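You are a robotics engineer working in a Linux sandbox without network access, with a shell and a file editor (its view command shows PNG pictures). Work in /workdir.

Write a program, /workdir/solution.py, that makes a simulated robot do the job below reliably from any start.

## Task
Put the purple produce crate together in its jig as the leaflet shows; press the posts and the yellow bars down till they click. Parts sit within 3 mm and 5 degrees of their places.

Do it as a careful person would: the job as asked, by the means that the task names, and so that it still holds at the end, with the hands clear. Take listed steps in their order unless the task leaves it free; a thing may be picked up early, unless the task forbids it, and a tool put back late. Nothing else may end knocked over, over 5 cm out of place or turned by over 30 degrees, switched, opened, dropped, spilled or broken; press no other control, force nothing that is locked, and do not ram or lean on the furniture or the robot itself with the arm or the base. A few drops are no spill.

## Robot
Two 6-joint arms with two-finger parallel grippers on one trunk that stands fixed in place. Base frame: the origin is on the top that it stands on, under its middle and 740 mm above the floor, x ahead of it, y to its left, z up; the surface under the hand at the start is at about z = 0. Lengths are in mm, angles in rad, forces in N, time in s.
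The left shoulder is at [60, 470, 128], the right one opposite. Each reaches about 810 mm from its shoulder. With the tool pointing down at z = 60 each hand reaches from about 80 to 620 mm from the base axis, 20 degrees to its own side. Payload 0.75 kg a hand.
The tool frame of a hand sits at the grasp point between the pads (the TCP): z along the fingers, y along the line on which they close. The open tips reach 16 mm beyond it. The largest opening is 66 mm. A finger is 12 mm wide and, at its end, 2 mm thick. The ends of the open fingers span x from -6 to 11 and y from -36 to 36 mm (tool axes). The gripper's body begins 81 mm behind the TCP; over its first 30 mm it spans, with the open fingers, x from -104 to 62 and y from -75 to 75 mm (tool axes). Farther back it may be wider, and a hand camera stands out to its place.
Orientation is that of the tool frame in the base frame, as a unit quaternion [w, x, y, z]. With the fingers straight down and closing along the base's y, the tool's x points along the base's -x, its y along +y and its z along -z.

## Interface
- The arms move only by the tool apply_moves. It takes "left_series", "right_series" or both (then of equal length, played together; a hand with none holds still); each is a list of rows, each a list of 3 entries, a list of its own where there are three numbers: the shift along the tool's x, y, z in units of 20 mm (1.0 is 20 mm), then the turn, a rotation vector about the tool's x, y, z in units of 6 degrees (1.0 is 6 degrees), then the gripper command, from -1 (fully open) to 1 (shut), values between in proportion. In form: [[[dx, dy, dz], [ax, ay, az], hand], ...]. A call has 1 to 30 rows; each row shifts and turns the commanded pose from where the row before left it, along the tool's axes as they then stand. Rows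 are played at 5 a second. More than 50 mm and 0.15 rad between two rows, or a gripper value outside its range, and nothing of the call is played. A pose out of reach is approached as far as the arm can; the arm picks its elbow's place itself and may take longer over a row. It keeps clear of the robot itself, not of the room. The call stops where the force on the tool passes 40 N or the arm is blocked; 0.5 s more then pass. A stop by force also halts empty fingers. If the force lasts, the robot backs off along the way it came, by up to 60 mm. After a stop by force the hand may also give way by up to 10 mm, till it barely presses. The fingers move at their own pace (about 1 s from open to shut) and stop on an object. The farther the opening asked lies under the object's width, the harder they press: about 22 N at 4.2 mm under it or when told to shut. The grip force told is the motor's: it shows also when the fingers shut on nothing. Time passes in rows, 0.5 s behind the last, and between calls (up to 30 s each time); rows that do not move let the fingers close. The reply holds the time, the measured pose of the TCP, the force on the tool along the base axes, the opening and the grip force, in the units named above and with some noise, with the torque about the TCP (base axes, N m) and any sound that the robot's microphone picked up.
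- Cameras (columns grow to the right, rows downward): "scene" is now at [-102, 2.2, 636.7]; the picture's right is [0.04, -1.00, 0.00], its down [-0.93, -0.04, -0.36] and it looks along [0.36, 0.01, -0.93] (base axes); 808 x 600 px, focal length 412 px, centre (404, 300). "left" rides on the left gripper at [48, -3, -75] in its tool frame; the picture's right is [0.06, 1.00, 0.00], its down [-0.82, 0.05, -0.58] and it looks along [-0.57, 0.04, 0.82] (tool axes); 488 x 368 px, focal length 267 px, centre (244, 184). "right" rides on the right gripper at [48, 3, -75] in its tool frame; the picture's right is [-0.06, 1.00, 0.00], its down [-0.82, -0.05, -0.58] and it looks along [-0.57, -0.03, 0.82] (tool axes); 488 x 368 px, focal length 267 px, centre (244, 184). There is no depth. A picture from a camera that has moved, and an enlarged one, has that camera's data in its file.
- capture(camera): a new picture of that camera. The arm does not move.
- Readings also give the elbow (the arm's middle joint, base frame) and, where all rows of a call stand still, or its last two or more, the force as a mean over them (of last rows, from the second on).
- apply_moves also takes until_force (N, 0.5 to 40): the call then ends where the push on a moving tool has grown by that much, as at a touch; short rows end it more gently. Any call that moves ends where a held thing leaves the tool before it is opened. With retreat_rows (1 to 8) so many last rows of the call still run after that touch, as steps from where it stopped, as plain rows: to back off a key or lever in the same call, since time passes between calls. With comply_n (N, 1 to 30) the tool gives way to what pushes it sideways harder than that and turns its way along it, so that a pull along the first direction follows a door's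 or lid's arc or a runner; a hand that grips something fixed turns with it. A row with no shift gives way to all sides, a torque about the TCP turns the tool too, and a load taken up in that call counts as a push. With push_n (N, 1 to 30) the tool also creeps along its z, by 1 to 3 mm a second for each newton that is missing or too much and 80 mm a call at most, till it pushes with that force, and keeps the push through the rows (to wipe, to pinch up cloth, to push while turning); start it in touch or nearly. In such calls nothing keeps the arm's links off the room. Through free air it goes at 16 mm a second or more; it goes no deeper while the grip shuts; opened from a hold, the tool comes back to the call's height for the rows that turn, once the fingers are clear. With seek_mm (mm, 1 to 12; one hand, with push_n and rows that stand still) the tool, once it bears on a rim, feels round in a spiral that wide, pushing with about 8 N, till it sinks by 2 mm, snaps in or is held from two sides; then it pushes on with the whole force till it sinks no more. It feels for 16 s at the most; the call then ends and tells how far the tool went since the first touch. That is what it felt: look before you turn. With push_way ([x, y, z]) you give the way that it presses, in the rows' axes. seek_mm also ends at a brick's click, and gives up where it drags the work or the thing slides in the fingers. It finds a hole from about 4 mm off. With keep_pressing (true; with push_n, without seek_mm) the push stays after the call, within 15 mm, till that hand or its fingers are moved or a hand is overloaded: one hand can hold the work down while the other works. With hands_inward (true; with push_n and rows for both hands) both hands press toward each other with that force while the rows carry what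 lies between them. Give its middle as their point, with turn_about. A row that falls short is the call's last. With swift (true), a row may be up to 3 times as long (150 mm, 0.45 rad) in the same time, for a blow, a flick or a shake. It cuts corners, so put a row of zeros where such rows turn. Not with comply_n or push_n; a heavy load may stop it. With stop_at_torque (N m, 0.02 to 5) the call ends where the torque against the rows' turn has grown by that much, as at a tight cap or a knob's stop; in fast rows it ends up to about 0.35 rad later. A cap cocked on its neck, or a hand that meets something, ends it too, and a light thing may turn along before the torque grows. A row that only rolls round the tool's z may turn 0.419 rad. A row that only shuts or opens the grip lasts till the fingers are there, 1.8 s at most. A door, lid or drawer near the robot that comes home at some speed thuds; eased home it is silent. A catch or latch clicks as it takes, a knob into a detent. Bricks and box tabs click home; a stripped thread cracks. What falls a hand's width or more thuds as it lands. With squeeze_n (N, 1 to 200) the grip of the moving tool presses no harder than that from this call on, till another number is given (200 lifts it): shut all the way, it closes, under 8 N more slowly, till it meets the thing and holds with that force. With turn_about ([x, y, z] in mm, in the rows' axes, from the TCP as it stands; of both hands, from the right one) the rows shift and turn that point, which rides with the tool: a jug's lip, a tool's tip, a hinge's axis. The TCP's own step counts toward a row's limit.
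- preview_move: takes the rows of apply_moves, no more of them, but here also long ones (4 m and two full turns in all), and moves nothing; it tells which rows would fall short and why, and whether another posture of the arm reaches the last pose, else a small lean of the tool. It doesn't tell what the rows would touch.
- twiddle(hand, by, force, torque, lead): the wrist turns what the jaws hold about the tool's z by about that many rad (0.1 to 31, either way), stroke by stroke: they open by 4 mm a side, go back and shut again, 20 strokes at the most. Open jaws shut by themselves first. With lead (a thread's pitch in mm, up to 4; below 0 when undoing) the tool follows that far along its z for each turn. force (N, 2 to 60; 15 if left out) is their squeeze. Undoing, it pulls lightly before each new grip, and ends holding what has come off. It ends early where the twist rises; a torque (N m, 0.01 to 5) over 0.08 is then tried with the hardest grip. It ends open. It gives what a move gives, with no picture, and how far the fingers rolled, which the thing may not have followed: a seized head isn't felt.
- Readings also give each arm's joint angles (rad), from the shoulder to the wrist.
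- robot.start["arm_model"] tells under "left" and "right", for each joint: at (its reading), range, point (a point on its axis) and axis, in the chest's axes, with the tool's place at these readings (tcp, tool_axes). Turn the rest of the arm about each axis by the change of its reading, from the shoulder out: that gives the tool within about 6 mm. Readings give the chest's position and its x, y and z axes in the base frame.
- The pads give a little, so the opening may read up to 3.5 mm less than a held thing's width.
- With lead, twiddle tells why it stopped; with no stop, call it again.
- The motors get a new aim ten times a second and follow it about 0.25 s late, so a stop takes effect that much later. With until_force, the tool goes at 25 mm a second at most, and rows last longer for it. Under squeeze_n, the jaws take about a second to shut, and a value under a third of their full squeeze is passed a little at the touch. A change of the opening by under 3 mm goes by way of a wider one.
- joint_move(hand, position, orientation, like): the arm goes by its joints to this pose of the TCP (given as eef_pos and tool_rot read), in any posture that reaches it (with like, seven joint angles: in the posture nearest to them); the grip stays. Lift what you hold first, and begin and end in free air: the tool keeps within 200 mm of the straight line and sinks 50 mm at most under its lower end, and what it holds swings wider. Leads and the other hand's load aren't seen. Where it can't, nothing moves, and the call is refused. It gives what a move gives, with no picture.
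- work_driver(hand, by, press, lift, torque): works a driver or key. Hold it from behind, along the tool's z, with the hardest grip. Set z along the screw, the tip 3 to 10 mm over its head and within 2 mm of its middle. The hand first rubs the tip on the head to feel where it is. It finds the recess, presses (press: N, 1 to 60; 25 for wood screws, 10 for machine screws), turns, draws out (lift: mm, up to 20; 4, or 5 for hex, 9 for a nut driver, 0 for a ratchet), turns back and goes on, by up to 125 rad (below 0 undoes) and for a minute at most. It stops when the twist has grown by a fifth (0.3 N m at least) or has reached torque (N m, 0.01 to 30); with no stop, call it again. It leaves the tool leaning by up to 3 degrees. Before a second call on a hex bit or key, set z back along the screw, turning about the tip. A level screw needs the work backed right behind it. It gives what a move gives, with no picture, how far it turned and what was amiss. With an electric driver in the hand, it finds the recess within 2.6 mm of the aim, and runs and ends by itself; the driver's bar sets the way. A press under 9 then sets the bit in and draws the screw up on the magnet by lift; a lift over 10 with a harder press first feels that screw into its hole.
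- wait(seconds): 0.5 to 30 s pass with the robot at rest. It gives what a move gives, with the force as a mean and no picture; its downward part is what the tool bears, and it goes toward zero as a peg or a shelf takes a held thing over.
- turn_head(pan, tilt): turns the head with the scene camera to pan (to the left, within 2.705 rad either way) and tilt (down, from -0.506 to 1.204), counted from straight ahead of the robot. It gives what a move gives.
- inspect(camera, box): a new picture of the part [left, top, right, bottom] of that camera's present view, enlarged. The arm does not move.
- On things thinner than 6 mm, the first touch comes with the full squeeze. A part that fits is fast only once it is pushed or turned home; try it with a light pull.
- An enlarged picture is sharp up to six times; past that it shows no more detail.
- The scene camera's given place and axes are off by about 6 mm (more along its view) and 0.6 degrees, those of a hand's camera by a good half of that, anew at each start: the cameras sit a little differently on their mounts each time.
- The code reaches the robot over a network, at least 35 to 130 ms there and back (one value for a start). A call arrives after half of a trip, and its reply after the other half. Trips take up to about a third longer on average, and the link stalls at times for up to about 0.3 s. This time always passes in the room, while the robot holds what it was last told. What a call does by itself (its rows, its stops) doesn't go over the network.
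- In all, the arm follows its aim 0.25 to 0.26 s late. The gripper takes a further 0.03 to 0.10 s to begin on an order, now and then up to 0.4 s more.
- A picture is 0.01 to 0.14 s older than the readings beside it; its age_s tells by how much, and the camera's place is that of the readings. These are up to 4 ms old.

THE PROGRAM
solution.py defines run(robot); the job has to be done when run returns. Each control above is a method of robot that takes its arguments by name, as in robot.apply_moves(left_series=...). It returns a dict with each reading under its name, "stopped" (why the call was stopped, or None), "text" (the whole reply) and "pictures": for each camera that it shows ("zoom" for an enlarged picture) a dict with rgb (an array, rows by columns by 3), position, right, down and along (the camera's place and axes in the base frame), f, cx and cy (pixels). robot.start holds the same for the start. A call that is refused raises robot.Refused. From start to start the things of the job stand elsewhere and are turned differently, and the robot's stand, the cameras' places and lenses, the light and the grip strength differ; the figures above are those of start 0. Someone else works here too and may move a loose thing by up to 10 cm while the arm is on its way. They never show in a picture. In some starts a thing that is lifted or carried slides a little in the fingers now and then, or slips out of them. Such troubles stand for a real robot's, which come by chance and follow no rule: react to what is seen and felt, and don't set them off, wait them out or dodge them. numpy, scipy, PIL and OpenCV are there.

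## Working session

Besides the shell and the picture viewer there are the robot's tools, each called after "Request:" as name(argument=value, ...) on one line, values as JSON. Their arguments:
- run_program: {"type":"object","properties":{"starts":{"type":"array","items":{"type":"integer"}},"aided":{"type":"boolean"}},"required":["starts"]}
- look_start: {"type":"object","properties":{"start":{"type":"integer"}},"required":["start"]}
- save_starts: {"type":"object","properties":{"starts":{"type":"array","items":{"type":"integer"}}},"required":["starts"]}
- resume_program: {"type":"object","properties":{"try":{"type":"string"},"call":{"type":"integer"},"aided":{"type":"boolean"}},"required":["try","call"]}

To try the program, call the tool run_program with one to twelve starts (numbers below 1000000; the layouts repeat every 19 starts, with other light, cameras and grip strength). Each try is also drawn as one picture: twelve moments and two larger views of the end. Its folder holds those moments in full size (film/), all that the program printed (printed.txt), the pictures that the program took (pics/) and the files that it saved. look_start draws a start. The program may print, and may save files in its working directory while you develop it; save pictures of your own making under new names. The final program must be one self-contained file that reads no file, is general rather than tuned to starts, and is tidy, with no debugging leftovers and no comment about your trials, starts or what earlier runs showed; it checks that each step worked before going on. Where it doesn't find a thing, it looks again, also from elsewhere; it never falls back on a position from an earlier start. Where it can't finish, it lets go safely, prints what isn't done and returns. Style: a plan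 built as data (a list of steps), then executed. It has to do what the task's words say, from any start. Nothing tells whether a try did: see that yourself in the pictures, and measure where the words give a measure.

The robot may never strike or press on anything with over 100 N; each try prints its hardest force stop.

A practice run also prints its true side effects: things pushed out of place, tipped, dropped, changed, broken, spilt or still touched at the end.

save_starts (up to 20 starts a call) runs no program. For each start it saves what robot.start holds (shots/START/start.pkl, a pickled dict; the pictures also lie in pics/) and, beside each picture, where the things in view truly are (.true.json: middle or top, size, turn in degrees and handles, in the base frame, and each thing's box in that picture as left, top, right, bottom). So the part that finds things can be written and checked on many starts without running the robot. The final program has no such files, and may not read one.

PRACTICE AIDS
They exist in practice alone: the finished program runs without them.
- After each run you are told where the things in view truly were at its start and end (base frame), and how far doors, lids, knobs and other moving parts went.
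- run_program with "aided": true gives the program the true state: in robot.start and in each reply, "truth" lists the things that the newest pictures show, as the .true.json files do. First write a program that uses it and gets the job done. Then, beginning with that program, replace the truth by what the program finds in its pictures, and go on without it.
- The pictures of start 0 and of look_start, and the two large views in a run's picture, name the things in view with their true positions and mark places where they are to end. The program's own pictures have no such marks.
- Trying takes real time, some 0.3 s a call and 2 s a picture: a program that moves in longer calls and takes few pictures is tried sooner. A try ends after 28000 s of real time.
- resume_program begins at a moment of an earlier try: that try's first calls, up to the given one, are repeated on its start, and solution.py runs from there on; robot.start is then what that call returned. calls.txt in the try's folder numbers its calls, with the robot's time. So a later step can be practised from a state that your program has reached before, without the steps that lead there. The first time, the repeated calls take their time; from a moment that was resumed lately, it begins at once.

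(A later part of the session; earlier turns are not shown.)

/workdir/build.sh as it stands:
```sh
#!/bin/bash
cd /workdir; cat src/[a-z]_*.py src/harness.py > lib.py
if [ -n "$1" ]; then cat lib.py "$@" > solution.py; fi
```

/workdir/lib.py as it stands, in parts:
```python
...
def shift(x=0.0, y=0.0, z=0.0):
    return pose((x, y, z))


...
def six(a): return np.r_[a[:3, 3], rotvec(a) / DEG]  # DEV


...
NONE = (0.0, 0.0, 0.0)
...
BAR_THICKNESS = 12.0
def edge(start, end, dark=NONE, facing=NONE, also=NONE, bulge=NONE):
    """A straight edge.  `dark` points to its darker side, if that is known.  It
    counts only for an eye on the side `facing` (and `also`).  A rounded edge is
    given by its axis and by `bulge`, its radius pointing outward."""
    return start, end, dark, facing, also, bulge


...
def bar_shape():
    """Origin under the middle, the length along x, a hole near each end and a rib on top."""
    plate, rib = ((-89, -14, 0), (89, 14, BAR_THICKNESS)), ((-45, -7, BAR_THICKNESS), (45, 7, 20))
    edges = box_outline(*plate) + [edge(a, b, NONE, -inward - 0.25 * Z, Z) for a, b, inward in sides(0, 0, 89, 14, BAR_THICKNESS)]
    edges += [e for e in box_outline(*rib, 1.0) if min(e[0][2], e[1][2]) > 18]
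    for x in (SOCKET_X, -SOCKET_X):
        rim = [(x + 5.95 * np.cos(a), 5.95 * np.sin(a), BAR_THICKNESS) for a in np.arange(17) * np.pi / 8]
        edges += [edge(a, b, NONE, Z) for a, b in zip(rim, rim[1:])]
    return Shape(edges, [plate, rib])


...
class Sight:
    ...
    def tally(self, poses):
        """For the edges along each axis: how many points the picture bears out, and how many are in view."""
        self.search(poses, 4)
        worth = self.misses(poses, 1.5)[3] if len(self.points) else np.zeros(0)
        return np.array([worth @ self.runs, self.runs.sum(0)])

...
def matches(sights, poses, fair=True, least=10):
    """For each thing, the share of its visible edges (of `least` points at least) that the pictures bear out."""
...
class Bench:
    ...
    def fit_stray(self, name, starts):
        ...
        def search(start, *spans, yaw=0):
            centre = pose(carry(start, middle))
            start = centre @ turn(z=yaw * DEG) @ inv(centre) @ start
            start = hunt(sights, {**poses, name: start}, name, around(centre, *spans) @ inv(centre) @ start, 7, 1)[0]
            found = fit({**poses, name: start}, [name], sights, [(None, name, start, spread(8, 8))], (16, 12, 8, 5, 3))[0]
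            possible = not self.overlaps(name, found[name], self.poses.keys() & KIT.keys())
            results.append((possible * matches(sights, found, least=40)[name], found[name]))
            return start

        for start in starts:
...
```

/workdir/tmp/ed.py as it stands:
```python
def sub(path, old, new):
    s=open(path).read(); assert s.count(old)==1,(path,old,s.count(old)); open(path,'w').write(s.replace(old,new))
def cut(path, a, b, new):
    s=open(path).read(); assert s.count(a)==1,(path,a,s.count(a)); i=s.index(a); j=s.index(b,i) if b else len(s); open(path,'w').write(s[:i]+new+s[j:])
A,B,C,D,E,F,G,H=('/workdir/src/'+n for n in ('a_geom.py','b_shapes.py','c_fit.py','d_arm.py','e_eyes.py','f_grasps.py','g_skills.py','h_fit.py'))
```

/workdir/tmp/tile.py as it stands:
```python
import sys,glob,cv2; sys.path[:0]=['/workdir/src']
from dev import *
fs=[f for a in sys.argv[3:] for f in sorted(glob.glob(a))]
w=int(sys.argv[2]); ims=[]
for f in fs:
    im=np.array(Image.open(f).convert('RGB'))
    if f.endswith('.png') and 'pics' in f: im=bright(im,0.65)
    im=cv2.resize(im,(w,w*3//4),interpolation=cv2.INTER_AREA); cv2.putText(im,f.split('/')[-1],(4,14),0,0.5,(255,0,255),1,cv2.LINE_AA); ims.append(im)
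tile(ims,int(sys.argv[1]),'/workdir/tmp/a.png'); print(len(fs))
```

```bash
cd /workdir; cat src/h_fit.py src/harness.py; cat tmp/go.py tmp/inject.py tmp/stress.py tmp/whole.py
```

```text
# ---------------------------------------------------------------- fitting the parts

class Fitter(Handler):
    """Puts the parts in their places."""

    def calibrate(self, arm):
        """Learns the arm's errors from a few pictures of the crate's floor."""
        arm.fingers(66)
        fingers_seen, hand_seen = self.find_fingers(arm), False
        for x, y, yaw in ((0, 90, 90), (-60, 60, 0), (-20, 120, 45)):
            arm.travel(self.poses["floor"] @ shift(x, y * arm.sign, 190) @ turn(z=-arm.sign * yaw * DEG) @ DOWN)
            fingers_seen = fingers_seen or self.find_fingers(arm)
            hand_seen = self.find_hand(arm, self.view(arm.side)) or hand_seen
        arm.park()
        self.find_hand(arm, self.view(arm.side))
        if not (fingers_seen and hand_seen):
            raise Trouble(f"the {arm.side} camera's pictures make no sense")

    def prepare(self):
        for arm in self.arms.values():
            arm.park()
        if not self.find_floor():
            raise Trouble("the crate's floor is not to be seen")
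        for holder in ("stand", "block", None):
            self.take_stock(holder)
        for arm in self.arms.values():
            self.calibrate(arm)

    def fetch(self, kind, place):
        """Gets a part, well held, over its place.  Returns the arm and the place turned the handiest way."""
        for _ in range(8):
            arm = next((arm for arm in self.arms.values() if arm.load), None)
            if arm is None:
                name, arm, grasp = self.best_way(self.locate(kind), place)
                self.take(arm, name, grasp)
                checkpoint(self, 'taken')
            self.state()
            fitting, resting = self.fitting(arm, arm.load, self.held(arm), place), self.resting(arm, arm.load, self.held(arm))
            note('fetch', arm.side, arm.load, fitting, resting)
            if fitting < min(resting + 6, 18):
                turned = self.bring(arm, place)
                if firm(kind, self.held(arm)):
                    return arm, turned
            elif resting < 20:
                self.set_down(arm)
            else:
                self.hand_over(arm, place)
        raise Trouble(f"no hand gets a good hold of a {kind}")

    # -- seating: each returns whether the part went home

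    def seat_post(self, arm, place):
        arm.go(self.tool_for(arm, place @ shift(z=SOCKET_DEPTH + 15)), pace=18)
        self.measure(arm, WATCHED["post"])
        arm.settle(self.tool_for(arm, place @ shift(z=SOCKET_DEPTH + 5)), 0.8, 3, arm.hold[:3, 3])
        for force in (18, 26):
            arm.play([arm.command] * 3, push_n=force, seek_mm=4)
            arm.adrift = True
            note('seated', six(nudge(np.eye(4), self.miss(arm, place))), arm.heard)
            if arm.latched or self.miss(arm, place)[2] > SOCKET_DEPTH - 4:
                break
        return arm.latched

    def seat_wall(self, arm, place):
        kind = kind_of(arm.load)
        half, entry = SHAPES[kind].boxes[0, 1, 0], place @ shift(z=WALL_HEIGHT)

        def dipped(depth, rise, back):
            """The wall with one lower corner so deep in its groove and so far back from its end, and the other end raised."""
            return entry @ shift(half - back, 0, -depth) @ turn(y=rise / (2 * half)) @ shift(-half)

        arm.go(self.tool_for(arm, entry @ shift(z=24)), pace=18)
        self.measure(arm, WATCHED[kind])
        arm.settle(self.tool_for(arm, dipped(-5, 14, 2)), 0.9, 3, arm.hold[:3, 3])
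        self.measure(arm, WATCHED[kind])
        for stage in ((7, 14, 2), (8, 12, -2), (14, 2, -1.5), (30, 0, 0)):
            arm.glide(self.tool_for(arm, dipped(*stage)), pace=2.5, free=False, strict=False)
            note('dipped', stage, six(nudge(np.eye(4), self.miss(arm, dipped(*stage)))), arm.force)
            if self.miss(arm, dipped(*stage))[2] > 7:
                return False
        self.measure(arm, WATCHED[kind])
        if np.any(np.abs(self.miss(arm, dipped(30, 0, 0))) > (3, 3, 7, 4 * DEG, 3 * DEG, 1.5 * DEG)):
            return False
        arm.glide(self.tool_for(arm, place @ shift(z=-2)), pace=4, free=False, strict=False)
        note('wall down', six(nudge(np.eye(4), self.miss(arm, place))), arm.force)
        return self.miss(arm, place)[2] < 8

    def seat_bar(self, arm, place):
        arm.go(self.tool_for(arm, place @ shift(z=26)))
        self.measure(arm, WATCHED["bar"])
        arm.settle(self.tool_for(arm, place @ shift(z=19)), 0.9, 4, arm.hold[:3, 3])
        arm.glide(self.tool_for(arm, place @ shift(z=5)), pace=2, free=False, strict=False)
        note('bar on', six(nudge(np.eye(4), self.miss(arm, place))), arm.heard, arm.force)
        for beyond in (1, 6, 10, 14):
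            if arm.latched or self.miss(arm, place)[2] > 9:
                break
            arm.glide(self.tool_for(arm, place @ shift(z=-beyond)), pace=2, free=False, strict=False)
            note('bar pressed', six(nudge(np.eye(4), self.miss(arm, place))), arm.heard, arm.force)
        arm.relax()
        return arm.latched

    def sits_right(self, name):
        """Whether the scene camera shows a part at its place in the crate."""
        self.state()
        view, poses = self.close_up(name), self.state()
        sights = [self.sight(view, "scene", n) for n in ["floor", *self.placed]]
        ties = [(None, "floor", poses["floor"], FLOOR_PLAY)]
        ties += [("floor", n, place, spread(2, 2) if n == name else spread(0.3, 0.2)) for n, place in self.placed.items()]
        poses = fit(poses, ["floor", *self.placed], sights, ties)[0]
        miss, match = offset(poses["floor"] @ self.placed[name], poses[name]), matches(sights, poses)
        show(sights, poses, 'inspect'); note('inspect', name, {k: match[k] for k in (name, 'floor')}, six(nudge(np.eye(4), miss)))
        self.poses["floor"] = poses["floor"]
        return match[name] > 0.5 and np.linalg.norm(miss[:3]) < 3 and np.linalg.norm(miss[3:]) < 4 * DEG

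    def put_in(self, kind, place):
        """Fetches a part, seats it at its place and lets it go.  Returns its name."""
        arm, place = self.fetch(kind, place)
        checkpoint(self, 'in hand')
        name, seat = arm.load, {"post": self.seat_post, "bar": self.seat_bar}.get(kind, self.seat_wall)
        try:
            if not seat(arm, place):
                raise Trouble(f"{name} does not go in")
        except Trouble:
            if not arm.latched:
                raise
        self.placed[name] = place
        self.let_go(arm)
        return name

    def fit_part(self, kind, place):
        """Fills a place.  A wall that sits badly is taken out again; what has clicked in stays."""
        there = [name for name, at in self.placed.items() if np.allclose(at[:3, 3], place[:3, 3])]
        name = there[0] if there else self.put_in(kind, place)
        if not (self.sits_right(name) or self.sits_right(name)) and "wall" in kind:
            del self.placed[name], self.poses[name]
            raise Trouble(f"{name} does not sit right")

    def check_crate(self):
        for arm in self.arms.values():
            arm.park()
        amiss = [name for name in self.placed if not self.sits_right(name)]
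        if amiss:
            raise Trouble(", ".join(amiss) + " not seen to sit right")

    # -- when something has gone wrong

    def recover(self):
        """Draws the hands up out of whatever they are at, with their loads if they still have them."""
        for arm in self.arms.values():
            arm.take_reply(self.robot.wait(seconds=1.0))
            if arm.load and arm.opening < EMPTY:
                note('LOST', arm.load, arm.opening)
                self.poses.pop(arm.load, None)
                self.stocked -= {name for name in KIT if kind_of(name) == kind_of(arm.load) == "bar"}
                arm.load = None
        for arm in sorted(self.arms.values(), key=lambda arm: arm.load is not None):
            if arm.load:
                arm.rise(CARRY[kind_of(arm.load)])
                arm.anchor()
                continue
            if arm.lowest(arm.tool) < CLEAR or arm.other.load:
                if arm.grip == 1 and arm.opening > EMPTY:
                    arm.fingers(arm.opening + 12)
                arm.play([arm.command @ shift(z=-back) for back in range(5, 65, 5)])
                arm.rise(CLEAR + 24)
            arm.park()

    def give_up(self):
        """Leaves the hands empty and clear."""
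        for arm in self.arms.values():
            if arm.load:
                self.put_away(arm)
            arm.fingers(66)


# ---------------------------------------------------------------- the job

Step = namedtuple("Step", "label action arguments", defaults=[()])

LENGTHWISE = turn(z=np.pi / 2)

# The leaflet's steps; a part's place is given on the crate's floor, which comes lying in its jig.
PLAN = [
    Step("find the floor, the parts and the hands", Fitter.prepare),
    Step("press in the far left post", Fitter.fit_part, ("post", shift(SOCKET_X, SOCKET_Y, -SOCKET_DEPTH))),
    Step("press in the near left post", Fitter.fit_part, ("post", shift(-SOCKET_X, SOCKET_Y, -SOCKET_DEPTH))),
    Step("press in the far right post", Fitter.fit_part, ("post", shift(SOCKET_X, -SOCKET_Y, -SOCKET_DEPTH))),
    Step("press in the near right post", Fitter.fit_part, ("post", shift(-SOCKET_X, -SOCKET_Y, -SOCKET_DEPTH))),
    Step("slide in the far long wall", Fitter.fit_part, ("long wall", shift(SOCKET_X) @ LENGTHWISE)),
    Step("slide in the near long wall", Fitter.fit_part, ("long wall", shift(-SOCKET_X) @ LENGTHWISE)),
    Step("slide in the left short wall", Fitter.fit_part, ("short wall", shift(0, SOCKET_Y))),
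    Step("slide in the right short wall", Fitter.fit_part, ("short wall", shift(0, -SOCKET_Y))),
    Step("press on the left bar", Fitter.fit_part, ("bar", shift(0, SOCKET_Y, WALL_HEIGHT))),
    Step("press on the right bar", Fitter.fit_part, ("bar", shift(0, -SOCKET_Y, WALL_HEIGHT))),
    Step("check the whole crate", Fitter.check_crate),
]
ATTEMPTS = 8

RECOVER = Step("draw the hands back", Fitter.recover)
GIVE_UP = Step("put down what is held", Fitter.give_up)


def works(fitter, step):
    """Does a step once, and tells whether it worked."""
    try:
        note('#### STEP', step.label)
        step.action(fitter, *step.arguments)
    except Exception as trouble:
        note('TROUBLE', step.label, trouble if isinstance(trouble, (Trouble, fitter.robot.Refused)) else 'CRASH ' + traceback.format_exc())
        print(f"Could not {step.label}: {trouble}")
        return False
    checkpoint(fitter, step.label)
    return True


def carry_out(fitter, step):
    """Does a step, drawing back and trying again after any trouble."""
    for _ in range(ATTEMPTS):
        if works(fitter, step):
            return True
        works(fitter, RECOVER) or works(fitter, RECOVER)
    return False


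def run(robot):
    fitter = Fitter(robot)
    for index, step in enumerate(PLAN):
        if not carry_out(fitter, step):
            note('GAVE UP')
            carry_out(fitter, GIVE_UP)
            print("Not done: " + "; ".join(left.label for left in PLAN[index:]) + ".")
            return
    note('FINISHED')
    print("The crate is together.")


# DEV harness ------------------------------------------------------------
import pickle, os, time, traceback
def freeze(o):
    if isinstance(o, Logged): return ('$robot',)
    if type(o).__name__ in ('Arm', 'Chain', 'View') or isinstance(o, Bench):
        d = dict(o.__dict__); d.pop('both', 0); d.pop('best_way', 0)
        if isinstance(o, View): d.pop('rgb', 0); d.pop('tone', 0)
        return ('$obj', type(o).__name__, freeze(d))
    if isinstance(o, dict): return {k: freeze(v) for k, v in o.items() if k != 'pictures'}
    return o
def thaw(o, robot):
    if isinstance(o, tuple) and len(o) and isinstance(o[0], str) and o[0] == '$robot': return robot
    if isinstance(o, tuple) and len(o) and isinstance(o[0], str) and o[0] == '$obj':
        x = object.__new__(globals()[o[1]]); x.__dict__.update(thaw(o[2], robot)); return x
    if isinstance(o, dict): return {k: thaw(v, robot) for k, v in o.items()}
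    return o
class Logged:
    def __init__(s, robot, calls=0):
        s.robot, s.calls, s.start, s.Refused, s.t = robot, calls, robot.start, robot.Refused, 0
        s.offline = getattr(robot, 'offline', False) is True
        if not s.offline:
            s.file = open('replies.pkl', 'wb'); pickle.dump((calls, 'start', {}, robot.start), s.file)
        global LOG; LOG = s
    def __getattr__(s, name):
        f = getattr(s.robot, name)
        def g(**k):
            s.calls += 1
            r = f(**k); s.t = r.get('time', s.t)
            if not s.offline:
                c = dict(r); c['pictures'] = {n: {a: b for a, b in p.items() if a != 'rgb'} for n, p in (r.get('pictures') or {}).items()}
                pickle.dump((s.calls, name, k, c), s.file); s.file.flush()
            return r
        return g
LOG = None
def note(*a):
    a = [{k: round(float(v), 2) for k, v in x.items()} if isinstance(x, dict) else [round(float(v), 2) for v in x] if isinstance(x, list) and x and isinstance(x[0], float) else x for x in a]
    line = ' '.join(str(round(float(x), 2)) if isinstance(x, (float, np.floating)) else str(x) for x in a)
    if LOG: line = f'[{LOG.calls} {LOG.t:.0f}s] ' + line
    if LOG and not LOG.offline: open('log.txt', 'a').write(line + '\n')
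    else: print(line, flush=True)
def checkpoint(bench, tag=''):
    if LOG and not LOG.offline: pickle.dump(freeze(bench), open(f'ck_{LOG.calls}.pkl', 'wb'))
    note('== checkpoint', tag)
def restore(robot, run, call, fresh=True):
    b = thaw(pickle.load(open(f'/workdir/runs/{run}/ck_{call}.pkl', 'rb')), Logged(robot, call))
    for a in b.arms.values(): a.both, a.adrift = b.arms, getattr(a, 'adrift', True)
    b.__dict__.setdefault('haunts', {n: [b.taken_from[n]] if n in getattr(b, 'taken_from', {}) else [] for n in KIT})
    if fresh:
        b.arms['left'].take_reply(b.robot.wait(seconds=0.5))
        for a in b.arms.values(): a.adrift = True; a.anchor()
    return b
def show(sights, poses, tag=''):
    for k, view in enumerate({id(s.view): s.view for s in sights}.values()):
        z = 2 if view.size[0] < 600 else 1.25
        im = cv2.resize((255 * (view.rgb / 255.) ** 0.6).astype(np.uint8), None, fx=z, fy=z, interpolation=cv2.INTER_CUBIC)
        for s in sights:
            if s.view is not view: continue
            s.search(poses, 4)
            if not len(s.points): continue
            for a, w in zip(s.project(poses)[2], s.misses(poses, 1.5)[3]):
                cv2.circle(im, tuple(int(round(((x + .5) * z - .5) * 16)) for x in a), 20, (0, 255, 0) if w > .4 else (255, 255, 0) if w > .1 else (255, 0, 0), -1, cv2.LINE_AA, 4)
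        d = '/workdir/tmp/show' if LOG is None or LOG.offline else 'show'
        os.makedirs(d, exist_ok=True)
        cv2.imwrite(f'{d}/{LOG.calls if LOG else 0:04d}_{tag}{k}.jpg'.replace(' ', ''), im[..., ::-1], [cv2.IMWRITE_JPEG_QUALITY, 80])
def said(reply):
    keep = [l for l in reply['text'].split('\n') if not any(w in l for w in ('left_', 'right_', 'chest', 'head pan', 'time:', 'joints allow'))]
    return ' | '.join(keep)[:400]
def laglog(arm, way, aim):
    if not LOG.offline: open('lag.txt', 'a').write(' '.join(str(round(float(v), 5)) for v in np.r_[arm.sign, bool(arm.load), arm.angles, way, aim - arm.angles]) + '\n')
def go_on(b, first=0, last=99):
    for step in PLAN[first:last+1]:
        if not carry_out(b, step): note('GAVE UP'); carry_out(b, GIVE_UP); return
    note('FINISHED')
class Butter(Logged):
    """DEV: lets the load go now and then."""
    def arm_up(s, bench, rate, seed, kinds=('post','wall','bar'), most=1):
        s.bench, s.rate, s.rng, s.kinds, s.count, s.most = bench, rate, np.random.default_rng(seed), kinds, {}, most
    def apply_moves(s, **k):
        plain = Logged.__getattr__(s, 'apply_moves'); side = [n for n in k if n.endswith('_series')][0]; arm = s.bench.arms[side[:-7]]; rows = k[side]
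        if not arm.load or arm.latched or 'push_n' in k or arm.grip < 1 or not any(w in arm.load for w in s.kinds) or s.count.get(arm.load, 0) >= s.most or s.rng.random() > s.rate * len(rows): return plain(**k)
        at = int(s.rng.integers(len(rows))); s.count[arm.load] = s.count.get(arm.load, 0) + 1
        plain(**{side: [[r[0], r[1], r[2] if i < at else 1 - (arm.opening + 9) / 33] for i, r in enumerate(rows)]})
        note('INJECTED', arm.load, at, len(rows))
        return plain(**{side: [[[0, 0, 0], [0, 0, 0], 1.0]]})
def run(robot):
    r=Butter(robot); b=Fitter(r); r.arm_up(b, 1/330, int(time.time()))
    rng=r.rng; best=b.best_way; moved=set()
    def best_way(names, place):
        out=best(names, place); name=out[0]; group=KIT[name][1] or name
        if name in b.stocked and group not in moved and rng.random() < 0.06:
            moved.add(group); a=rng.uniform(0,6.3); d=rng.uniform(30,100); c=pose(b.poses[name][:3,3])
            m=shift(d*np.cos(a),d*np.sin(a))@c@turn(z=rng.uniform(-.3,.3))@inv(c)
            old=dict(b.poses)
            for n in [group]+[n for n in b.stocked if KIT[n][1]==group]: b.poses[n]=m@old[n]
            if b.best_turn(out[1],name,b.poses[name],out[2])[1]<4: note('INJECTED move',group,d)
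            else: b.poses=old
        return out
    b.best_way=best_way; global UNFREEZE
    go_on(b)
plain_run = run
def run(robot): plain_run(Logged(robot))
```

```bash
cd /workdir; cat tmp/ev.sh tmp/lg.sh; tmp/ev.sh runs/027_start8 | cut -c1-220 | head -70
```

```text
#!/bin/bash
for d in "$@"; do echo "== $d"; grep -E 'TROUBLE|FAILED|NOT IN|CRASH|Error|GAVE|FINISHED|SLID|pop|force on|crack|short of|INJECTED|fit_stray' $d/log.txt | grep -v 'slipped out' | sed -E 's/fit_stray ([a-z ]*[0-9]) \[[^]]*\]/stray \1/; s/ +/ /g' | cut -c1-150; done
#!/bin/bash
# lg.sh run from to [exclude]
awk -F'[][ ]' -v a=$2 -v b=$3 '$2>=a && $2<=b' runs/$1/log.txt | grep -v -E "   (go|anchor${4:+|$4})|find_hand|outline|\]    \[|checkpoint" | sed -E 's/ +/ /g; s/(fit_stray [a-z ]*[0-9]) \[[^]]*\]/\1/; s/\] \[[-0-9 ]*\] \[[-0-9. ]*\] \[/] F[/' | cut -c1-160
== runs/027_start8
[47 87s] INJECTED post 4 5 14
[59 98s] stray post 4 0.66 [ 141.42 -217.59 12.3 -29.9 -110.44 110.62]
[110 199s] NOT IN STOCK {'post 1': 0.0, 'post 2': 0.0, 'post 3': 0.0}
[119 205s] stray post 1 0.66 [ 183.24 -314.95 64.88 27.81 0.2 0.5 ]
[166 309s] SLID post 1 0.6 0.69 [ 0.51 0.2 -2.24 0.22 -0.74 -0.53]
[299 519s] stray long wall 2 0.7 [119.29 330.82 53.17 3.3 0.1 2.44]
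[356 617s] INJECTED short wall 1 5 7
[368 630s] stray short wall 1 0.72 [ 202.36 111.11 71.03 -0.08 0.46 -179.69]
[440 774s] INJECTED short wall 2 9 13
[453 789s] stray short wall 2 0.73 [202.75 -76.41 60.95 130.09 45.84 18.09]
[460 825s] TROUBLE slide in the right short wall something is in the left hand's way
[476 843s] stray short wall 2 0.62 [203.33 -61.4 26.95 78. 47.35 49.21]
[489 880s] said heard: pop
[548 978s] SLID short wall 2 0.52 0.58 [-1.87 -0.21 0.62 -0.14 2. -0.21]
[569 1029s] INJECTED bar 2 2 20
[581 1041s] stray bar 2 0.64 [ 43.2 -232.65 11.79 120.13 131.63 8.48]
[594 1097s] TROUBLE press on the left bar bar 2 is not seen in the hand
[602 1110s] TROUBLE press on the left bar bar 2 is not seen in the hand
[610 1124s] TROUBLE press on the left bar bar 2 is not seen in the hand
[618 1138s] TROUBLE press on the left bar bar 2 is not seen in the hand
[626 1152s] TROUBLE press on the left bar bar 2 is not seen in the hand
[634 1165s] TROUBLE press on the left bar bar 2 is not seen in the hand
[642 1179s] TROUBLE press on the left bar bar 2 is not seen in the hand
[646 1189s] GAVE UP
```

```bash
cd /workdir; cat tmp/t32.py tmp/t33.py src/dev.py; cat strip.py
```

```text
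"""offline stray search: t32.py run ck name  -> uses the recorded whole pictures; zooms are taken from the recorded ones in order"""
import sys; sys.path[:0]=['/workdir','/workdir/src']
import lib, dev
from lib import *
run,ck,name=sys.argv[1],int(sys.argv[2]),sys.argv[3]
r=dev.Replay(run,ck); b=restore(r,run,ck,False)
whole=[c for c,(n,k,_) in r.log.items() if n=='capture' and k['camera']=='scene' and c<ck]
b.before=View(r.reply(whole[int(sys.argv[4]) if len(sys.argv)>4 else -1])['pictures']['scene']); print(whole[-3:])
ims=[]
old=b.clue
def clue(c,col):
    k=old(c,col); im=dev.bright(k.view.rgb,.7).copy(); im[...,0]=np.maximum(im[...,0],255*np.clip(k.worth,0,1)); ims.append(im); return k
b.clue=clue
try: print(b.find_loose(name))
except dev.Replay.End as e: print(e)
dev.tile(ims[:3],3,'/workdir/tmp/a.png',(600,450))
import sys; sys.path[:0]=['/workdir','/workdir/src']
import lib, dev
from lib import *
run='027_start2'; r=dev.Replay(run,104); b=restore(r,run,104,False)
name='post 2'; print(six(b.poses[name]))
arm=b.arms['left']
for c in (95,97,98,109):
    arm.note(r.reply(c)); print(c,six(arm.tool),arm.force,arm.reply['left_torque'],arm.reply['left_elbow'],arm.angles)
b.state()
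out=[]
for g in pinches('post'):
    p,c=b.best_turn(arm,name,b.poses[name],g)
    if c<80: out.append((c+g.cost,g,p))
for c,g,p in sorted(out,key=lambda o:o[0])[:8]:
    t=p@g.hand; pts=carry(t,hand_skin(g.opening))
    print(round(c,1),six(g.hand@shift(z=16)@DOWN),'strain',round(arm.strain(t),1),'gap',round(b.gap(pts,name),1),'crowd',round(b.crowding(name,t,g.opening),1), 'pass', b.passing(arm,name,g,PLAN[1].arguments[1],24)[0], b.resting(arm,name,g))
import numpy as np, json, cv2, glob, pickle
from PIL import Image
def load(path):
    path=path.replace('.png','').replace('.json','')
    d=json.load(open(path+'.json'))
    d={k:(np.array(v) if isinstance(v,list) else v) for k,v in d.items()}
    d['rgb']=np.array(Image.open(path+'.png').convert('RGB'))
    return d
def backproj(p,u,v,z):
    d=p['along']+p['right']*(u-p['cx'])/p['f']+p['down']*(v-p['cy'])/p['f']
    return p['position']+d*(z-p['position'][2])/d[2]
def bright(rgb,g=0.55):
    return (255*(rgb/255.)**g).astype(np.uint8)
def tile(ims,cols,path,size=None):
    ims=[cv2.resize(i,size,interpolation=cv2.INTER_AREA) if size else i for i in ims]
    h=max(i.shape[0] for i in ims); w=max(i.shape[1] for i in ims)
    W=np.zeros((h*((len(ims)+cols-1)//cols),w*cols,3),np.uint8)
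    for k,i in enumerate(ims):
        W[(k//cols)*h:(k//cols)*h+i.shape[0],(k%cols)*w:(k%cols)*w+i.shape[1]]=i
    Image.fromarray(W).save(path)
def draw(view,sights,poses,width=1.5,g=0.6,scale=1):
    im=cv2.resize(bright(view.rgb,g),None,fx=scale,fy=scale,interpolation=cv2.INTER_CUBIC)
    for s in sights:
        if s.view is not view: continue
        s.search(poses,4)
        if not len(s.points): continue
        _,_,at,_,_=s.project(poses); _,_,gap,w=s.misses(poses,width)
        for a,ww in zip(at,w):
            c=(0,255,0) if ww>0.4 else ((255,255,0) if ww>0.1 else (255,0,0))
            cv2.circle(im,tuple(int(round(((x+.5)*scale-.5)*16)) for x in a),18,c,-1,cv2.LINE_AA,4)
    return im
np.set_printoptions(precision=2,suppress=True,linewidth=170)
def six(T):
    from scipy.spatial.transform import Rotation
    return np.r_[T[:3,3],np.degrees(Rotation.from_matrix(T[:3,:3]).as_rotvec())]
class Fake:
    """Offline robot: serves the start pictures, enlarging by interpolation."""
    def __init__(s,n): s.start=pickle.load(open(f'/workdir/shots/{n}/start.pkl','rb')); s.truth=json.load(open(f'/workdir/shots/{n}/pics/000_scene.true.json'))['things']
    def capture(s,camera): return {'pictures':{camera:s.start['pictures'][camera]}}
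    def inspect(s,camera,box):
        p=dict(s.start['pictures'][camera]); h,w=p['rgb'].shape[:2]; k=min(w/(box[2]-box[0]),h/(box[3]-box[1]),1.5)
        p['rgb']=cv2.resize(p['rgb'][box[1]:box[3],box[0]:box[2]],None,fx=k,fy=k,interpolation=cv2.INTER_CUBIC)
        p['f']*=k; p['cx']=(p['cx']-box[0])*k; p['cy']=(p['cy']-box[1])*k
        return {'pictures':{'zoom':p}}
class Replay:
    """Offline robot: plays back the replies of a run from a call on."""
    offline=True
    class Refused(Exception): pass
    class End(BaseException): pass
    def __init__(s,run,call=0):
        s.dir=f'/workdir/runs/{run}'; s.log={}; f=open(s.dir+'/replies.pkl','rb'); s.n=call
        while True:
            try: c,name,k,r=pickle.load(f)
            except Exception: break
            if name=='start': s.start=r; s.first=c
            else: s.log[c]=(name,k,r)
    def reply(s,n):
        r=dict(s.log[n][2])
        for cam,p in r['pictures'].items():
            files=sorted(glob.glob(f'{s.dir}/pics/*_{cam}.png'),key=lambda f:int(f.split('/')[-1].split('_')[0]))
            calls=[c for c,v in s.log.items() if cam in v[2]['pictures']]
            g=[files[calls.index(n)-len(calls)]]
            p['rgb']=np.array(Image.open(g[0]).convert('RGB'))
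        return r
    def __getattr__(s,name):
        def g(**k):
            s.n+=1
            if s.n not in s.log or s.log[s.n][0]!=name: raise Replay.End(f'call {s.n}: {name} vs {s.log.get(s.n,[None])[0]}')
            return s.reply(s.n)
        return g
"""Makes the final program from src/ by dropping the development lines."""
import glob, re, sys, ast
lines = ''.join(open(f).read() for f in sorted(glob.glob('/workdir/src/[a-z]_*.py'))).split('\n')
keep = [l for l in lines if '# DEV' not in l and not re.match(r'\s*(note|show|checkpoint|laglog)\(', l)]
text = re.sub(r'\n{4,}', '\n\n\n', '\n'.join(keep))
text = re.sub(r'(?<!\n)\n\n(# -----)', r'\n\n\n\1', text).rstrip('\n') + '\n'
ast.parse(text)
assert not re.search(r'(?<![\w.])(show|checkpoint|laglog|six|LAST|traceback)\b(?! [a-z])', re.sub(r'""".*?"""|#.*', '', text)), 'leftover'
open(sys.argv[1], 'w').write(text)
```

```bash
cd /workdir; tmp/lg.sh 027_start8 436 500; tmp/lg.sh 027_start8 566 596
```

```text
[437 762s] glide [ 1.19 -0.13 0.81] [0.04 0.32 0.23] F[-0.5 -0.3 -3.8]
[439 771s] fetch right short wall 2 0.18 inf
[440 774s] INJECTED short wall 2 9 13
[441 775s] TROUBLE slide in the right short wall short wall 2 slipped out of the right hand
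[441 775s] #### STEP draw the hands back
[443 778s] LOST short wall 2 0.0
[445 786s] #### STEP slide in the right short wall
[453 789s] fit_stray short wall 2 0.73 [202.75 -76.41 60.95 130.09 45.84 18.09]
[453 789s] best_way short wall 2 left 38.28 [ 2.12 0. 12.12 -0. -135. -0. ] 4
[456 819s] aim_at short wall 2 {'short wall 2': 0.78} tool [-0.26 0.76 -0.43 -0.04 -0.08 -0.07] part [ 0.11 -0.2 0.06 0.01 0.03 0.13]
[457 820s] glide [ 8.46 -12.79 -3.2 ] [1.58 0.36 1.7 ] F[-6.9 9.4 14.7]
[458 823s] glide [ -8.24 -17.7 -8.79] [ 2.38 -0.8 1.83] F[3.8 2.6 9.6]
[459 823s] aim_at short wall 2 {'short wall 2': 0.37} tool [ 0.11 0.05 0.03 -0.04 0.01 -0.07] part [-0.04 -0.02 0.02 0.27 -0.03 0.09]
[460 825s] settle [ -7.94 -17.97 -9.08] [ 2.55 -1.05 1.59] F[ 8. -3.1 12.6]
[460 825s] TROUBLE slide in the right short wall something is in the left hand's way
[460 825s] #### STEP draw the hands back
[467 841s] #### STEP slide in the right short wall
[468 841s] rested short wall 2 {'short wall 2': 0.08} [ 0.05 0.02 0. 0.19 -0.04 -0.07]
[476 843s] fit_stray short wall 2 0.62 [203.33 -61.4 26.95 78. 47.35 49.21]
[476 843s] best_way short wall 2 right 46.31 [-46.5 2. 85. -90. -0. -0. ] 18
[479 863s] aim_at short wall 2 {'short wall 2': 0.84} tool [-0.33 0.58 0.62 -0.03 -0.01 0.03] part [-0.13 0.26 0.24 -0.19 0.11 -0.09]
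[480 865s] glide [-0.46 0.29 -0.8 ] [-0.23 0.19 0.32] F[1. 0.1 2.3]
[481 867s] glide [-0.46 1.93 -0.49] [-0.34 0.1 0.08] F[0.1 0.6 2.2]
[482 867s] aim_at short wall 2 {'short wall 2': 0.8} tool [-0.23 0.2 0.32 0.01 -0.01 0.01] part [-0.09 0.13 0.08 -0.12 -0.03 -0.09]
[483 869s] settle [-0.82 0.89 -0.31] [0.03 0.05 0.2 ] F[0.3 0.5 1.2]
[484 871s] settle [-0.05 0.55 -0.68] [-0.06 -0.01 0.1 ] F[0.9 0.1 2.8]
[485 873s] glide [-0.49 1.1 -2.19] [-0.14 -0.16 0.04] F[-0.2 -1.1 5.4]
[486 874s] clasp short wall 2 17.1 miss [-0.36 0.89 0.23 -0.1 -0. 0.04]
[486 874s] way_out [-8.15 -0.31 5.59 -0.08 14.98 0.71]
[487 875s] glide [ 0.59 -0.61 2.65] [ 0.28 0.69 -0.01] F[ 0.8 0.4 -5.1]
[488 877s] glide [ 7.97 6.11 -2.52] [-2.54 1.16 8.62] F[-21.2 -30.3 10.1]
[489 880s] said heard: pop
[489 880s] fetch right short wall 2 inf inf
[489 880s] passing 22.83 [15. 0. 71.53 0. 26. 0. ] at [166.7 -44.22 194.75 35.46 63.59 153.72]
[493 890s] measure short wall 2 [0.76, 0.76, 0.76, 0.43] hold [ 1.07 -0.06 -0.1 1.19 -0.29 -2.26] tool [ 0.75 -0.71 0.99 0.06 0.1 0.13]
[498 897s] measure short wall 2 [0.84, 0.84, 0.84, 0.5] hold [-0.08 -0.03 -0.02 0.35 0.01 -0.34] tool [ 0.82 -0.03 0.5 0.06 -0.05 0.04]
[499 901s] glide [ 1.23 -1.45 0.11] [ 0.6 0.13 -0.25] F[ 0.8 -0.5 4.1]
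[566 1020s] settle [-0.69 0.88 -0.08] [ 0.29 0.02 -0.26] F[ 0.5 -0.2 2.6]
[567 1021s] clasp bar 2 26.9 miss [ 0.39 0.75 1.08 0.11 0.13 -0.62]
[567 1021s] way_out [ 0. 0. 0. 0. -0. 0.]
[568 1024s] fetch right bar 2 inf 6.22
[569 1029s] INJECTED bar 2 2 20
[570 1030s] TROUBLE press on the left bar bar 2 slipped out of the right hand
[570 1030s] #### STEP draw the hands back
[572 1033s] LOST bar 2 0.2
[573 1038s] #### STEP press on the left bar
[581 1041s] fit_stray bar 2 0.64 [ 43.2 -232.65 11.79 120.13 131.63 8.48]
[581 1041s] best_way bar 2 right 10.38 [ -47.93 0. 13.73 -0. -165. -0. ] 28
[584 1081s] aim_at bar 2 {'bar 2': 0.47} tool [-0.11 -0.37 0.17 0.05 -0.01 -0.04] part [ 0.02 0.15 -0.08 -0. -0.07 0.07]
[585 1083s] glide [-0.6 0.35 -0.03] [-0.12 -0.26 0.21] F[-0.5 -0.1 1.8]
[586 1085s] glide [-0.38 -0.68 0.19] [ 0.1 -0.14 -0.18] F[-0.2 0.8 1.4]
[587 1085s] aim_at bar 2 {'bar 2': 0.4} tool [ 0.02 -0.19 -0.07 0.01 0.01 -0.02] part [ 0. 0.08 0.03 -0. 0. 0.03]
[588 1087s] settle [-0.75 0.2 0.57] [ 0.11 -0.04 0.31] F[0.5 0.5 2.8]
[589 1088s] clasp bar 2 26.7 miss [-0.26 0.06 1.72 0.1 -0.04 0.3 ]
[589 1088s] way_out [ 0. 0. 0. 0. -0. -0.]
[590 1091s] fetch right bar 2 inf inf
[590 1091s] passing 9.83 [ 0. 0. 3.57 -25.05 0. 178.25] at [205.56 -16.19 275.41 -56.98 98.99 39.77]
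[594 1097s] measure bar 2 [0.37, 0.37, 0.37, 0.56] hold [ 0.83 0.02 -2.08 -0.05 0.7 -1.13] tool [ 0.85 0.18 -1.09 0.01 0.14 -0.07]
[594 1097s] TROUBLE press on the left bar bar 2 is not seen in the hand
[594 1097s] #### STEP draw the hands back
```

```bash
cd /workdir; ls runs/027_start8/show | awk -F_ '$1>=576 && $1<=595' | tr '\n' ' '; python3 tmp/tile.py 3 520 runs/027_start8/show/0581_stray*.jpg runs/027_start8/show/0594_bad*.jpg
```

```text
0581_stray0.jpg 0581_stray1.jpg 0581_stray2.jpg 0584_ok0.jpg 0587_ok0.jpg 0594_bad0.jpg 0594_bad1.jpg 0594_bad2.jpg 6
```

View /workdir/tmp/a.png

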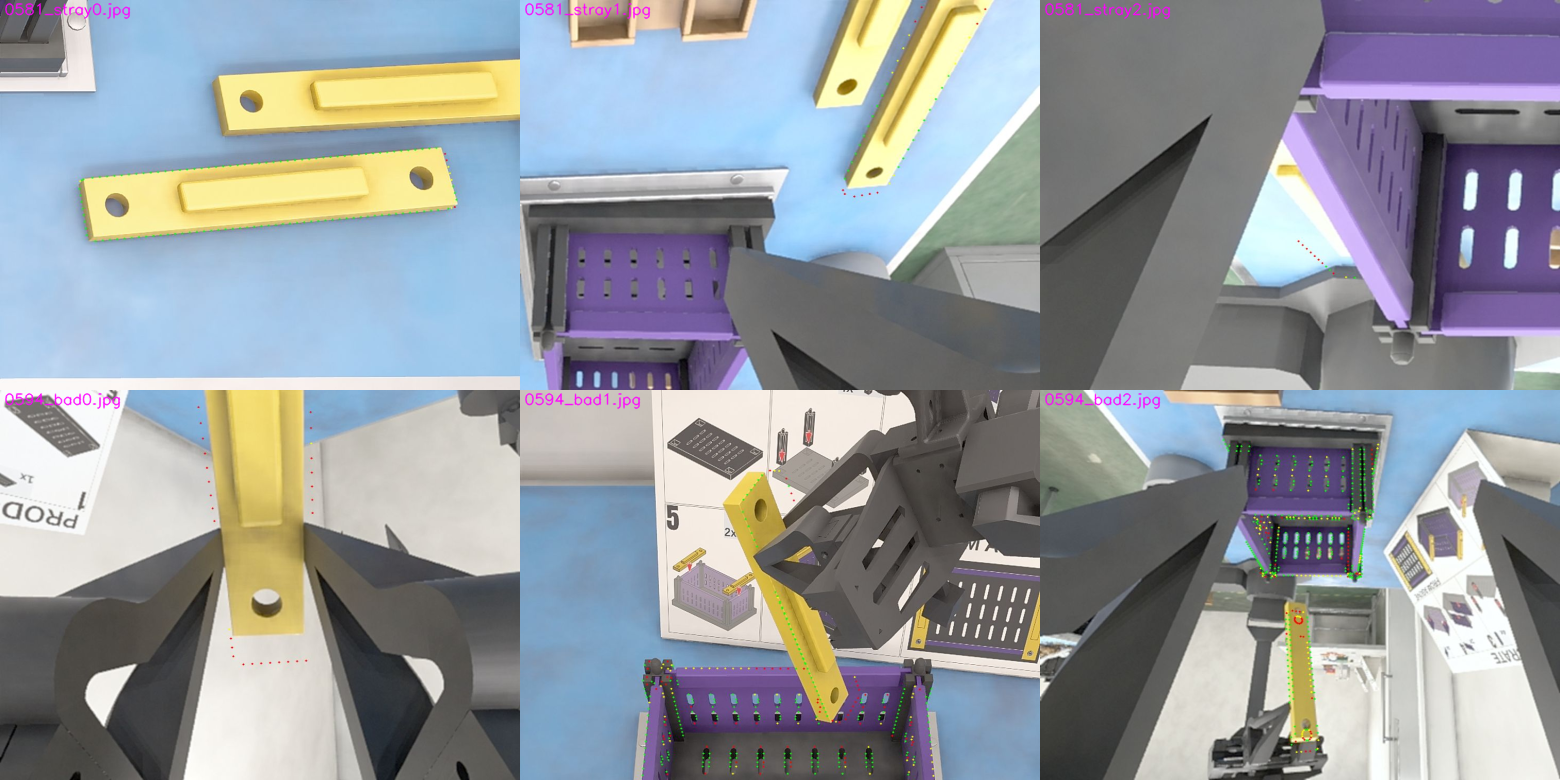

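```bash
cd /workdir; cp -r src tmp/src_v5; python3 - <<'E'
import sys; sys.path.insert(0,'tmp')
from ed import *
sub(B,"""        rim = [(x + 5.95 * np.cos(a), 5.95 * np.sin(a), BAR_THICKNESS) for a in np.arange(17) * np.pi / 8]
        edges += [edge(a, b, NONE, Z) for a, b in zip(rim, rim[1:])]
""","""        for z, face in ((BAR_THICKNESS, Z), (0, -Z)):
            rim = [(x + 5.95 * np.cos(a), 5.95 * np.sin(a), z) for a in np.arange(17) * np.pi / 8]
            edges += [edge(a, b, NONE, face) for a, b in zip(rim, rim[1:])]
""")
sub(E,"            results.append((possible * matches(sights, found, least=40)[name], found[name]))\n","            results.append((possible * matches(sights, found, least=40)[name], found[name]))\n            if os.environ.get('V'): print(round(results[-1][0], 2), six(found[name] @ shift(*middle)), round(found[name][2, 2], 2), sum(s.tally(found) for s in sights).ravel().round())  # DEV\n")
E
./build.sh; grep -n checkpoint runs/027_start8/log.txt | tail -5; V=1 python3 tmp/t32.py 027_start8 573 'bar 2' | cut -c1-170
```

```text
673:[622 1148s] == checkpoint draw the hands back
683:[630 1162s] == checkpoint draw the hands back
693:[638 1175s] == checkpoint draw the hands back
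703:[646 1189s] == checkpoint draw the hands back
711:[656 1212s] == checkpoint put down what is held
[448, 471, 555]
[577 1041s] find_hand right [0.4, 0.47, 0.47] [ 0.43 -0.13  0.46  0.51  0.69  0.04]
[578 1041s] find_hand left [0.63, 0.63, 0.63] [ 0.47 -0.01 -0.42  0.14  0.01 -0.05]
[578 1041s] outline [0.58 0.53 0.45 0.44 0.43 0.42]
[578 1041s]    [  43.36 -230.26   10.53   89.44   97.81   52.71]
[578 1041s]    [  44.5  -245.72   10.92   88.26   97.27   53.93]
[578 1041s]    [  44.59 -237.44    8.25   82.48   91.76   60.26]
[578 1041s]    [  43.27 -229.76   17.33   73.62   77.85   72.63]
[578 1041s]    [  44.12 -229.69   10.68   -9.39  -10.66   94.73]
0.26 [  62.02 -232.07   15.06   62.8    74.2    77.83] 0.05 [ 37.  16.   2. 200.  45.   8.]
0.43 [  49.52 -235.6     2.91   88.67   96.01   55.02] -0.52 [131.   7.   2. 188.  32.   8.]
0.44 [  49.54 -235.81    2.89   88.85   96.07   55.16] -0.52 [131.   7.   2. 188.  32.   8.]
0.45 [  47.8  -235.07    4.34   95.17  102.95   48.45] -0.65 [128.   8.   2. 170.  42.   8.]
0.56 [  43.02 -231.54   12.42  119.92  131.22    8.19] -1.0 [128.  23.   2. 170.  52.   8.]
0.39 [  40.89 -232.91   13.13 -104.86 -115.25   30.22] -0.86 [126.  10.   1. 197.  49.   8.]
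0.4 [  41.14 -232.21   11.53 -111.38 -122.83   17.06] -0.95 [ 84.  16.   3. 171.  50.   8.]
0.4 [  41.13 -232.17   11.56 -111.39 -122.83   17.09] -0.95 [ 83.  16.   3. 171.  50.   8.]
0.2 [  52.38 -230.35   13.39  -63.    -77.48   75.71] -0.0 [ 47.  12.   0. 218.  52.   8.]
0.0 [  44.73 -236.99    1.54  -40.11  -42.44   87.75] 0.61 [112.  15.   3. 240.  52.   8.]
0.0 [  44.73 -236.95    1.56  -40.09  -42.34   87.77] 0.61 [112.  15.   3. 240.  52.   8.]
0.0 [  44.76 -237.07    1.51  -40.03  -42.33   87.77] 0.61 [112.  15.   3. 240.  52.   8.]
0.63 [  44.55 -235.32   11.22   -1.5    -2.59   94.95] 1.0 [151.  34.   4. 214.  57.   8.]
0.37 [  44.88 -231.36   20.23   24.53   25.     92.8 ] 0.86 [156.  14.   0. 264.  65.   6.]
0.38 [  44.9  -231.44   20.13   24.54   24.85   92.86] 0.86 [154.  14.   1. 264.  64.   6.]
0.52 [  42.49 -232.38   19.93    0.19   -3.8    95.36] 1.0 [124.  35.   2. 223.  66.   8.]
0.25 [  62.17 -232.03   14.05   62.56   72.72   79.28] 0.07 [ 35.  15.   1. 198.  45.   8.]
0.43 [  49.54 -235.74    2.87   88.75   96.     55.18] -0.52 [131.   6.   2. 188.  32.   8.]
0.0 [  48.46 -236.63    1.28   92.35  102.98   40.3 ] -0.67 [112.  14.   2. 177.  56.   8.]
0.0 [  49.96 -238.41   -6.62   97.35  105.84   43.95] -0.71 [115.  13.   2. 155.  42.   8.]
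0.55 [  43.01 -231.48   12.45  119.87  131.15    8.15] -1.0 [128.  23.   2. 170.  53.   8.]
0.41 [  41.03 -234.5    13.1  -104.99 -115.19   30.54] -0.86 [126.  11.   2. 196.  50.   8.]
0.43 [  41.12 -234.42   12.76 -105.08 -115.52   29.81] -0.87 [125.   9.   2. 172.  49.   8.]
0.39 [  40.86 -232.12   13.09 -105.17 -115.48   29.98] -0.87 [124.   9.   0. 173.  50.   8.]
0.25 [  60.5  -233.59   15.6   -64.58  -83.41   75.87] -0.08 [ 42.  14.   2. 208.  47.   8.]
0.0 [  44.72 -237.08    1.43  -40.37  -42.62   87.67] 0.61 [110.  15.   3. 240.  52.   8.]
0.0 [  43.74 -237.08    1.29  -35.34  -36.52   89.6 ] 0.7 [142.  16.   2. 237.  56.   8.]
0.0 [  43.74 -237.11    1.31  -35.25  -36.56   89.58] 0.7 [142.  16.   2. 237.  56.   8.]
0.63 [  44.55 -235.32   11.23   -1.49   -2.58   94.95] 1.0 [151.  34.   4. 214.  57.   8.]
0.0 [  49.1  -237.31    2.54   22.81   24.85   92.52] 0.87 [108.  11.   2. 246.  54.   6.]
0.0 [  48.62 -237.98    1.41   18.02   20.99   92.88] 0.91 [123.  12.   2. 245.  54.   8.]
0.0 [  46.54 -238.08    2.67   -1.8     0.42   94.59] 1.0 [151.  29.   5. 216.  47.   8.]
0.27 [  63.24 -234.71   11.93   57.77   69.63   79.37] 0.15 [ 49.  11.   3. 194.  45.   8.]
0.44 [  49.56 -235.82    2.84   88.73   95.96   55.26] -0.52 [131.   7.   2. 188.  32.   8.]
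0.44 [  49.55 -235.8     2.86   88.79   96.02   55.2 ] -0.52 [131.   7.   2. 188.  32.   8.]
0.0 [  51.65 -238.39   -7.4    90.27   97.58   53.83] -0.55 [136.  15.   2. 175.  40.   8.]
0.55 [  42.99 -231.45   12.51  119.86  131.11    8.1 ] -1.0 [129.  23.   2. 170.  53.   8.]
0.41 [  40.82 -231.75   13.13 -105.33 -115.52   30.06] -0.87 [126.   9.   1. 173.  50.   8.]
0.56 [  43.04 -231.61   12.29  120.03  131.37    8.05] -1.0 [126.  24.   2. 170.  52.   8.]
0.56 [  43.04 -231.61   12.3   120.04  131.38    8.05] -1.0 [126.  24.   2. 170.  52.   8.]
0.26 [  61.47 -233.49   14.01  -63.79  -82.89   76.97] -0.06 [ 41.  15.   2. 202.  45.   8.]
0.0 [  43.44 -235.91    3.39  -40.72  -50.86   84.38] 0.52 [ 88.   8.   2. 232.  50.   8.]
0.0 [  44.78 -236.66    1.25  -39.15  -42.84   87.58] 0.62 [118.  12.   3. 240.  52.   8.]
0.0 [  45.2  -238.37   -4.12  -40.87  -48.04   85.6 ] 0.55 [102.  19.   1. 206.  52.   8.]
0.63 [  44.55 -235.32   11.22   -1.5    -2.59   94.95] 1.0 [151.  34.   4. 214.  57.   8.]
0.45 [  42.59 -232.37   19.82    5.96    2.73   95.32] 0.99 [150.  28.   1. 275.  66.   8.]
0.53 [  42.55 -232.28   20.03   -0.93   -5.01   95.17] 1.0 [141.  33.   2. 224.  66.   8.]
0.53 [  42.55 -232.28   20.04   -0.94   -5.01   95.17] 1.0 [141.  33.   2. 224.  66.   8.]
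0.25 [  63.32 -234.71   12.26   60.61   72.39   77.77] 0.09 [ 44.  12.   2. 193.  45.   8.]
0.33 [  53.67 -234.09    7.49   72.18   75.61   73.29] -0.08 [105.  11.   1. 204.  49.   8.]
0.32 [  52.65 -232.95    6.74   76.07   79.12   71.74] -0.16 [ 88.  11.   2. 203.  49.   8.]
0.33 [  53.07 -233.99    5.04   76.54   79.16   72.13] -0.16 [ 88.  10.   3. 200.  49.   8.]
0.55 [  42.99 -231.42   12.53  119.84  131.09    8.07] -1.0 [130.  23.   2. 170.  53.   8.]
0.56 [  43.03 -231.57   12.36  119.99  131.33    8.12] -1.0 [126.  24.   2. 170.  52.   8.]
0.56 [  43.03 -231.59   12.31  120.04  131.39    8.  ] -1.0 [126.  24.   2. 170.  52.   8.]
0.56 [  43.03 -231.58   12.33  120.03  131.36    8.  ] -1.0 [126.  24.   2. 170.  52.   8.]
0.23 [  60.49 -233.14   15.21  -62.74  -83.92   74.97] -0.08 [ 40.  12.   2. 209.  46.   8.]
0.29 [  51.28 -236.04    9.79  -60.77  -70.74   73.81] 0.09 [ 96.   7.   3. 226.  52.   8.]
0.27 [  50.63 -235.77   11.29  -52.77  -60.2    86.07] 0.32 [ 49.  15.   4. 225.  52.   8.]
0.27 [  50.63 -235.77   11.29  -52.77  -60.2    86.07] 0.32 [ 49.  15.   4. 225.  52.   8.]
0.62 [  44.55 -235.32   11.24   -1.49   -2.58   94.95] 1.0 [150.  34.   4. 214.  57.   8.]
0.53 [  42.55 -232.3    20.01   -0.96   -5.05   95.17] 1.0 [141.  33.   2. 224.  66.   8.]
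0.52 [  42.53 -232.28   20.04   -1.1    -5.2    95.16] 1.0 [141.  32.   2. 224.  66.   8.]
0.52 [  42.52 -232.26   20.08   -1.1    -5.21   95.16] 1.0 [141.  33.   2. 224.  66.   8.]
0.59 [  45.15 -236.19    8.66   -1.56   -1.75   94.87] 1.0 [135.  27.   4. 209.  50.   8.]
0.44 [  42.01 -232.45   19.57   -9.65  -15.16   94.39] 0.96 [116.  21.   4. 212.  66.   8.]
0.5 [  42.28 -232.16   20.34   -2.43   -6.56   95.09] 0.99 [144.  29.   2. 223.  67.   8.]
0.51 [  42.25 -232.14   20.39   -2.55   -6.68   95.08] 0.99 [146.  29.   2. 223.  67.   8.]
0.26 [  62.09 -232.15   14.44   62.35   73.1    78.7 ] 0.07 [ 36.  16.   2. 199.  45.   8.]
0.0 [  49.99 -225.63   -0.11   62.75   69.32   75.22] 0.09 [ 84.   5.   4. 203.  43.   8.]
0.0 [  49.88 -225.66   -0.15   63.26   69.83   74.98] 0.08 [ 83.   5.   4. 203.  43.   8.]
0.0 [  43.93 -231.43   -5.06   61.66   65.48   78.11] 0.15 [ 81.  19.   0. 199.  43.   8.]
0.55 [  43.02 -231.53   12.39  119.91  131.21    8.19] -1.0 [127.  23.   2. 170.  52.   8.]
0.49 [  43.87 -231.8    13.05  114.68  125.06   19.23] -0.96 [124.  17.   4. 182.  54.   8.]
0.55 [  43.01 -231.49   12.51  119.83  131.1     8.26] -0.99 [129.  23.   2. 170.  53.   8.]
0.55 [  43.01 -231.49   12.51  119.83  131.1     8.26] -0.99 [129.  23.   2. 170.  53.   8.]
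0.24 [  53.21 -232.78   15.81  -63.85  -77.66   74.69] -0.02 [ 47.  14.   1. 220.  51.   8.]
0.2 [  51.09 -232.61    3.82  -74.84  -83.5    64.7 ] -0.23 [ 50.   4.   2. 184.  41.   8.]
0.27 [  50.62 -233.32    3.34  -74.15  -84.17   64.01] -0.23 [ 43.  12.   3. 185.  41.   8.]
0.0 [  43.7  -234.6    -0.84  -74.37  -80.66   67.55] -0.18 [102.   9.   2. 242.  48.   8.]
0.2 [  38.45 -244.46   11.98    2.63    1.2    94.89] 1.0 [ 70.   8.   0. 216.  63.   8.]
0.16 [  30.19 -264.12    6.13    0.8    -0.99   82.08] 1.0 [ 32.  10.   2. 216.  63.   9.]
0.16 [  30.75 -266.55    7.06   14.36    8.32   82.51] 0.97 [ 33.   7.   3. 251.  63.   7.]
0.14 [  31.03 -261.55    8.77   14.4     8.98   82.09] 0.96 [ 35.   9.   2. 256.  67.  10.]
[581 1041s] fit_stray bar 2 [0.63, 0.59, 0.56, 0.55, 0.55, 0.52, 0.5, 0.44, 0.43, 0.41, 0.39, 0.33, 0.27, 0.26, 0.25, 0.2, 0.14, 0.0, 0.0, 0.0, 0.0] 0.63 [  44.55 -235.32
True
```

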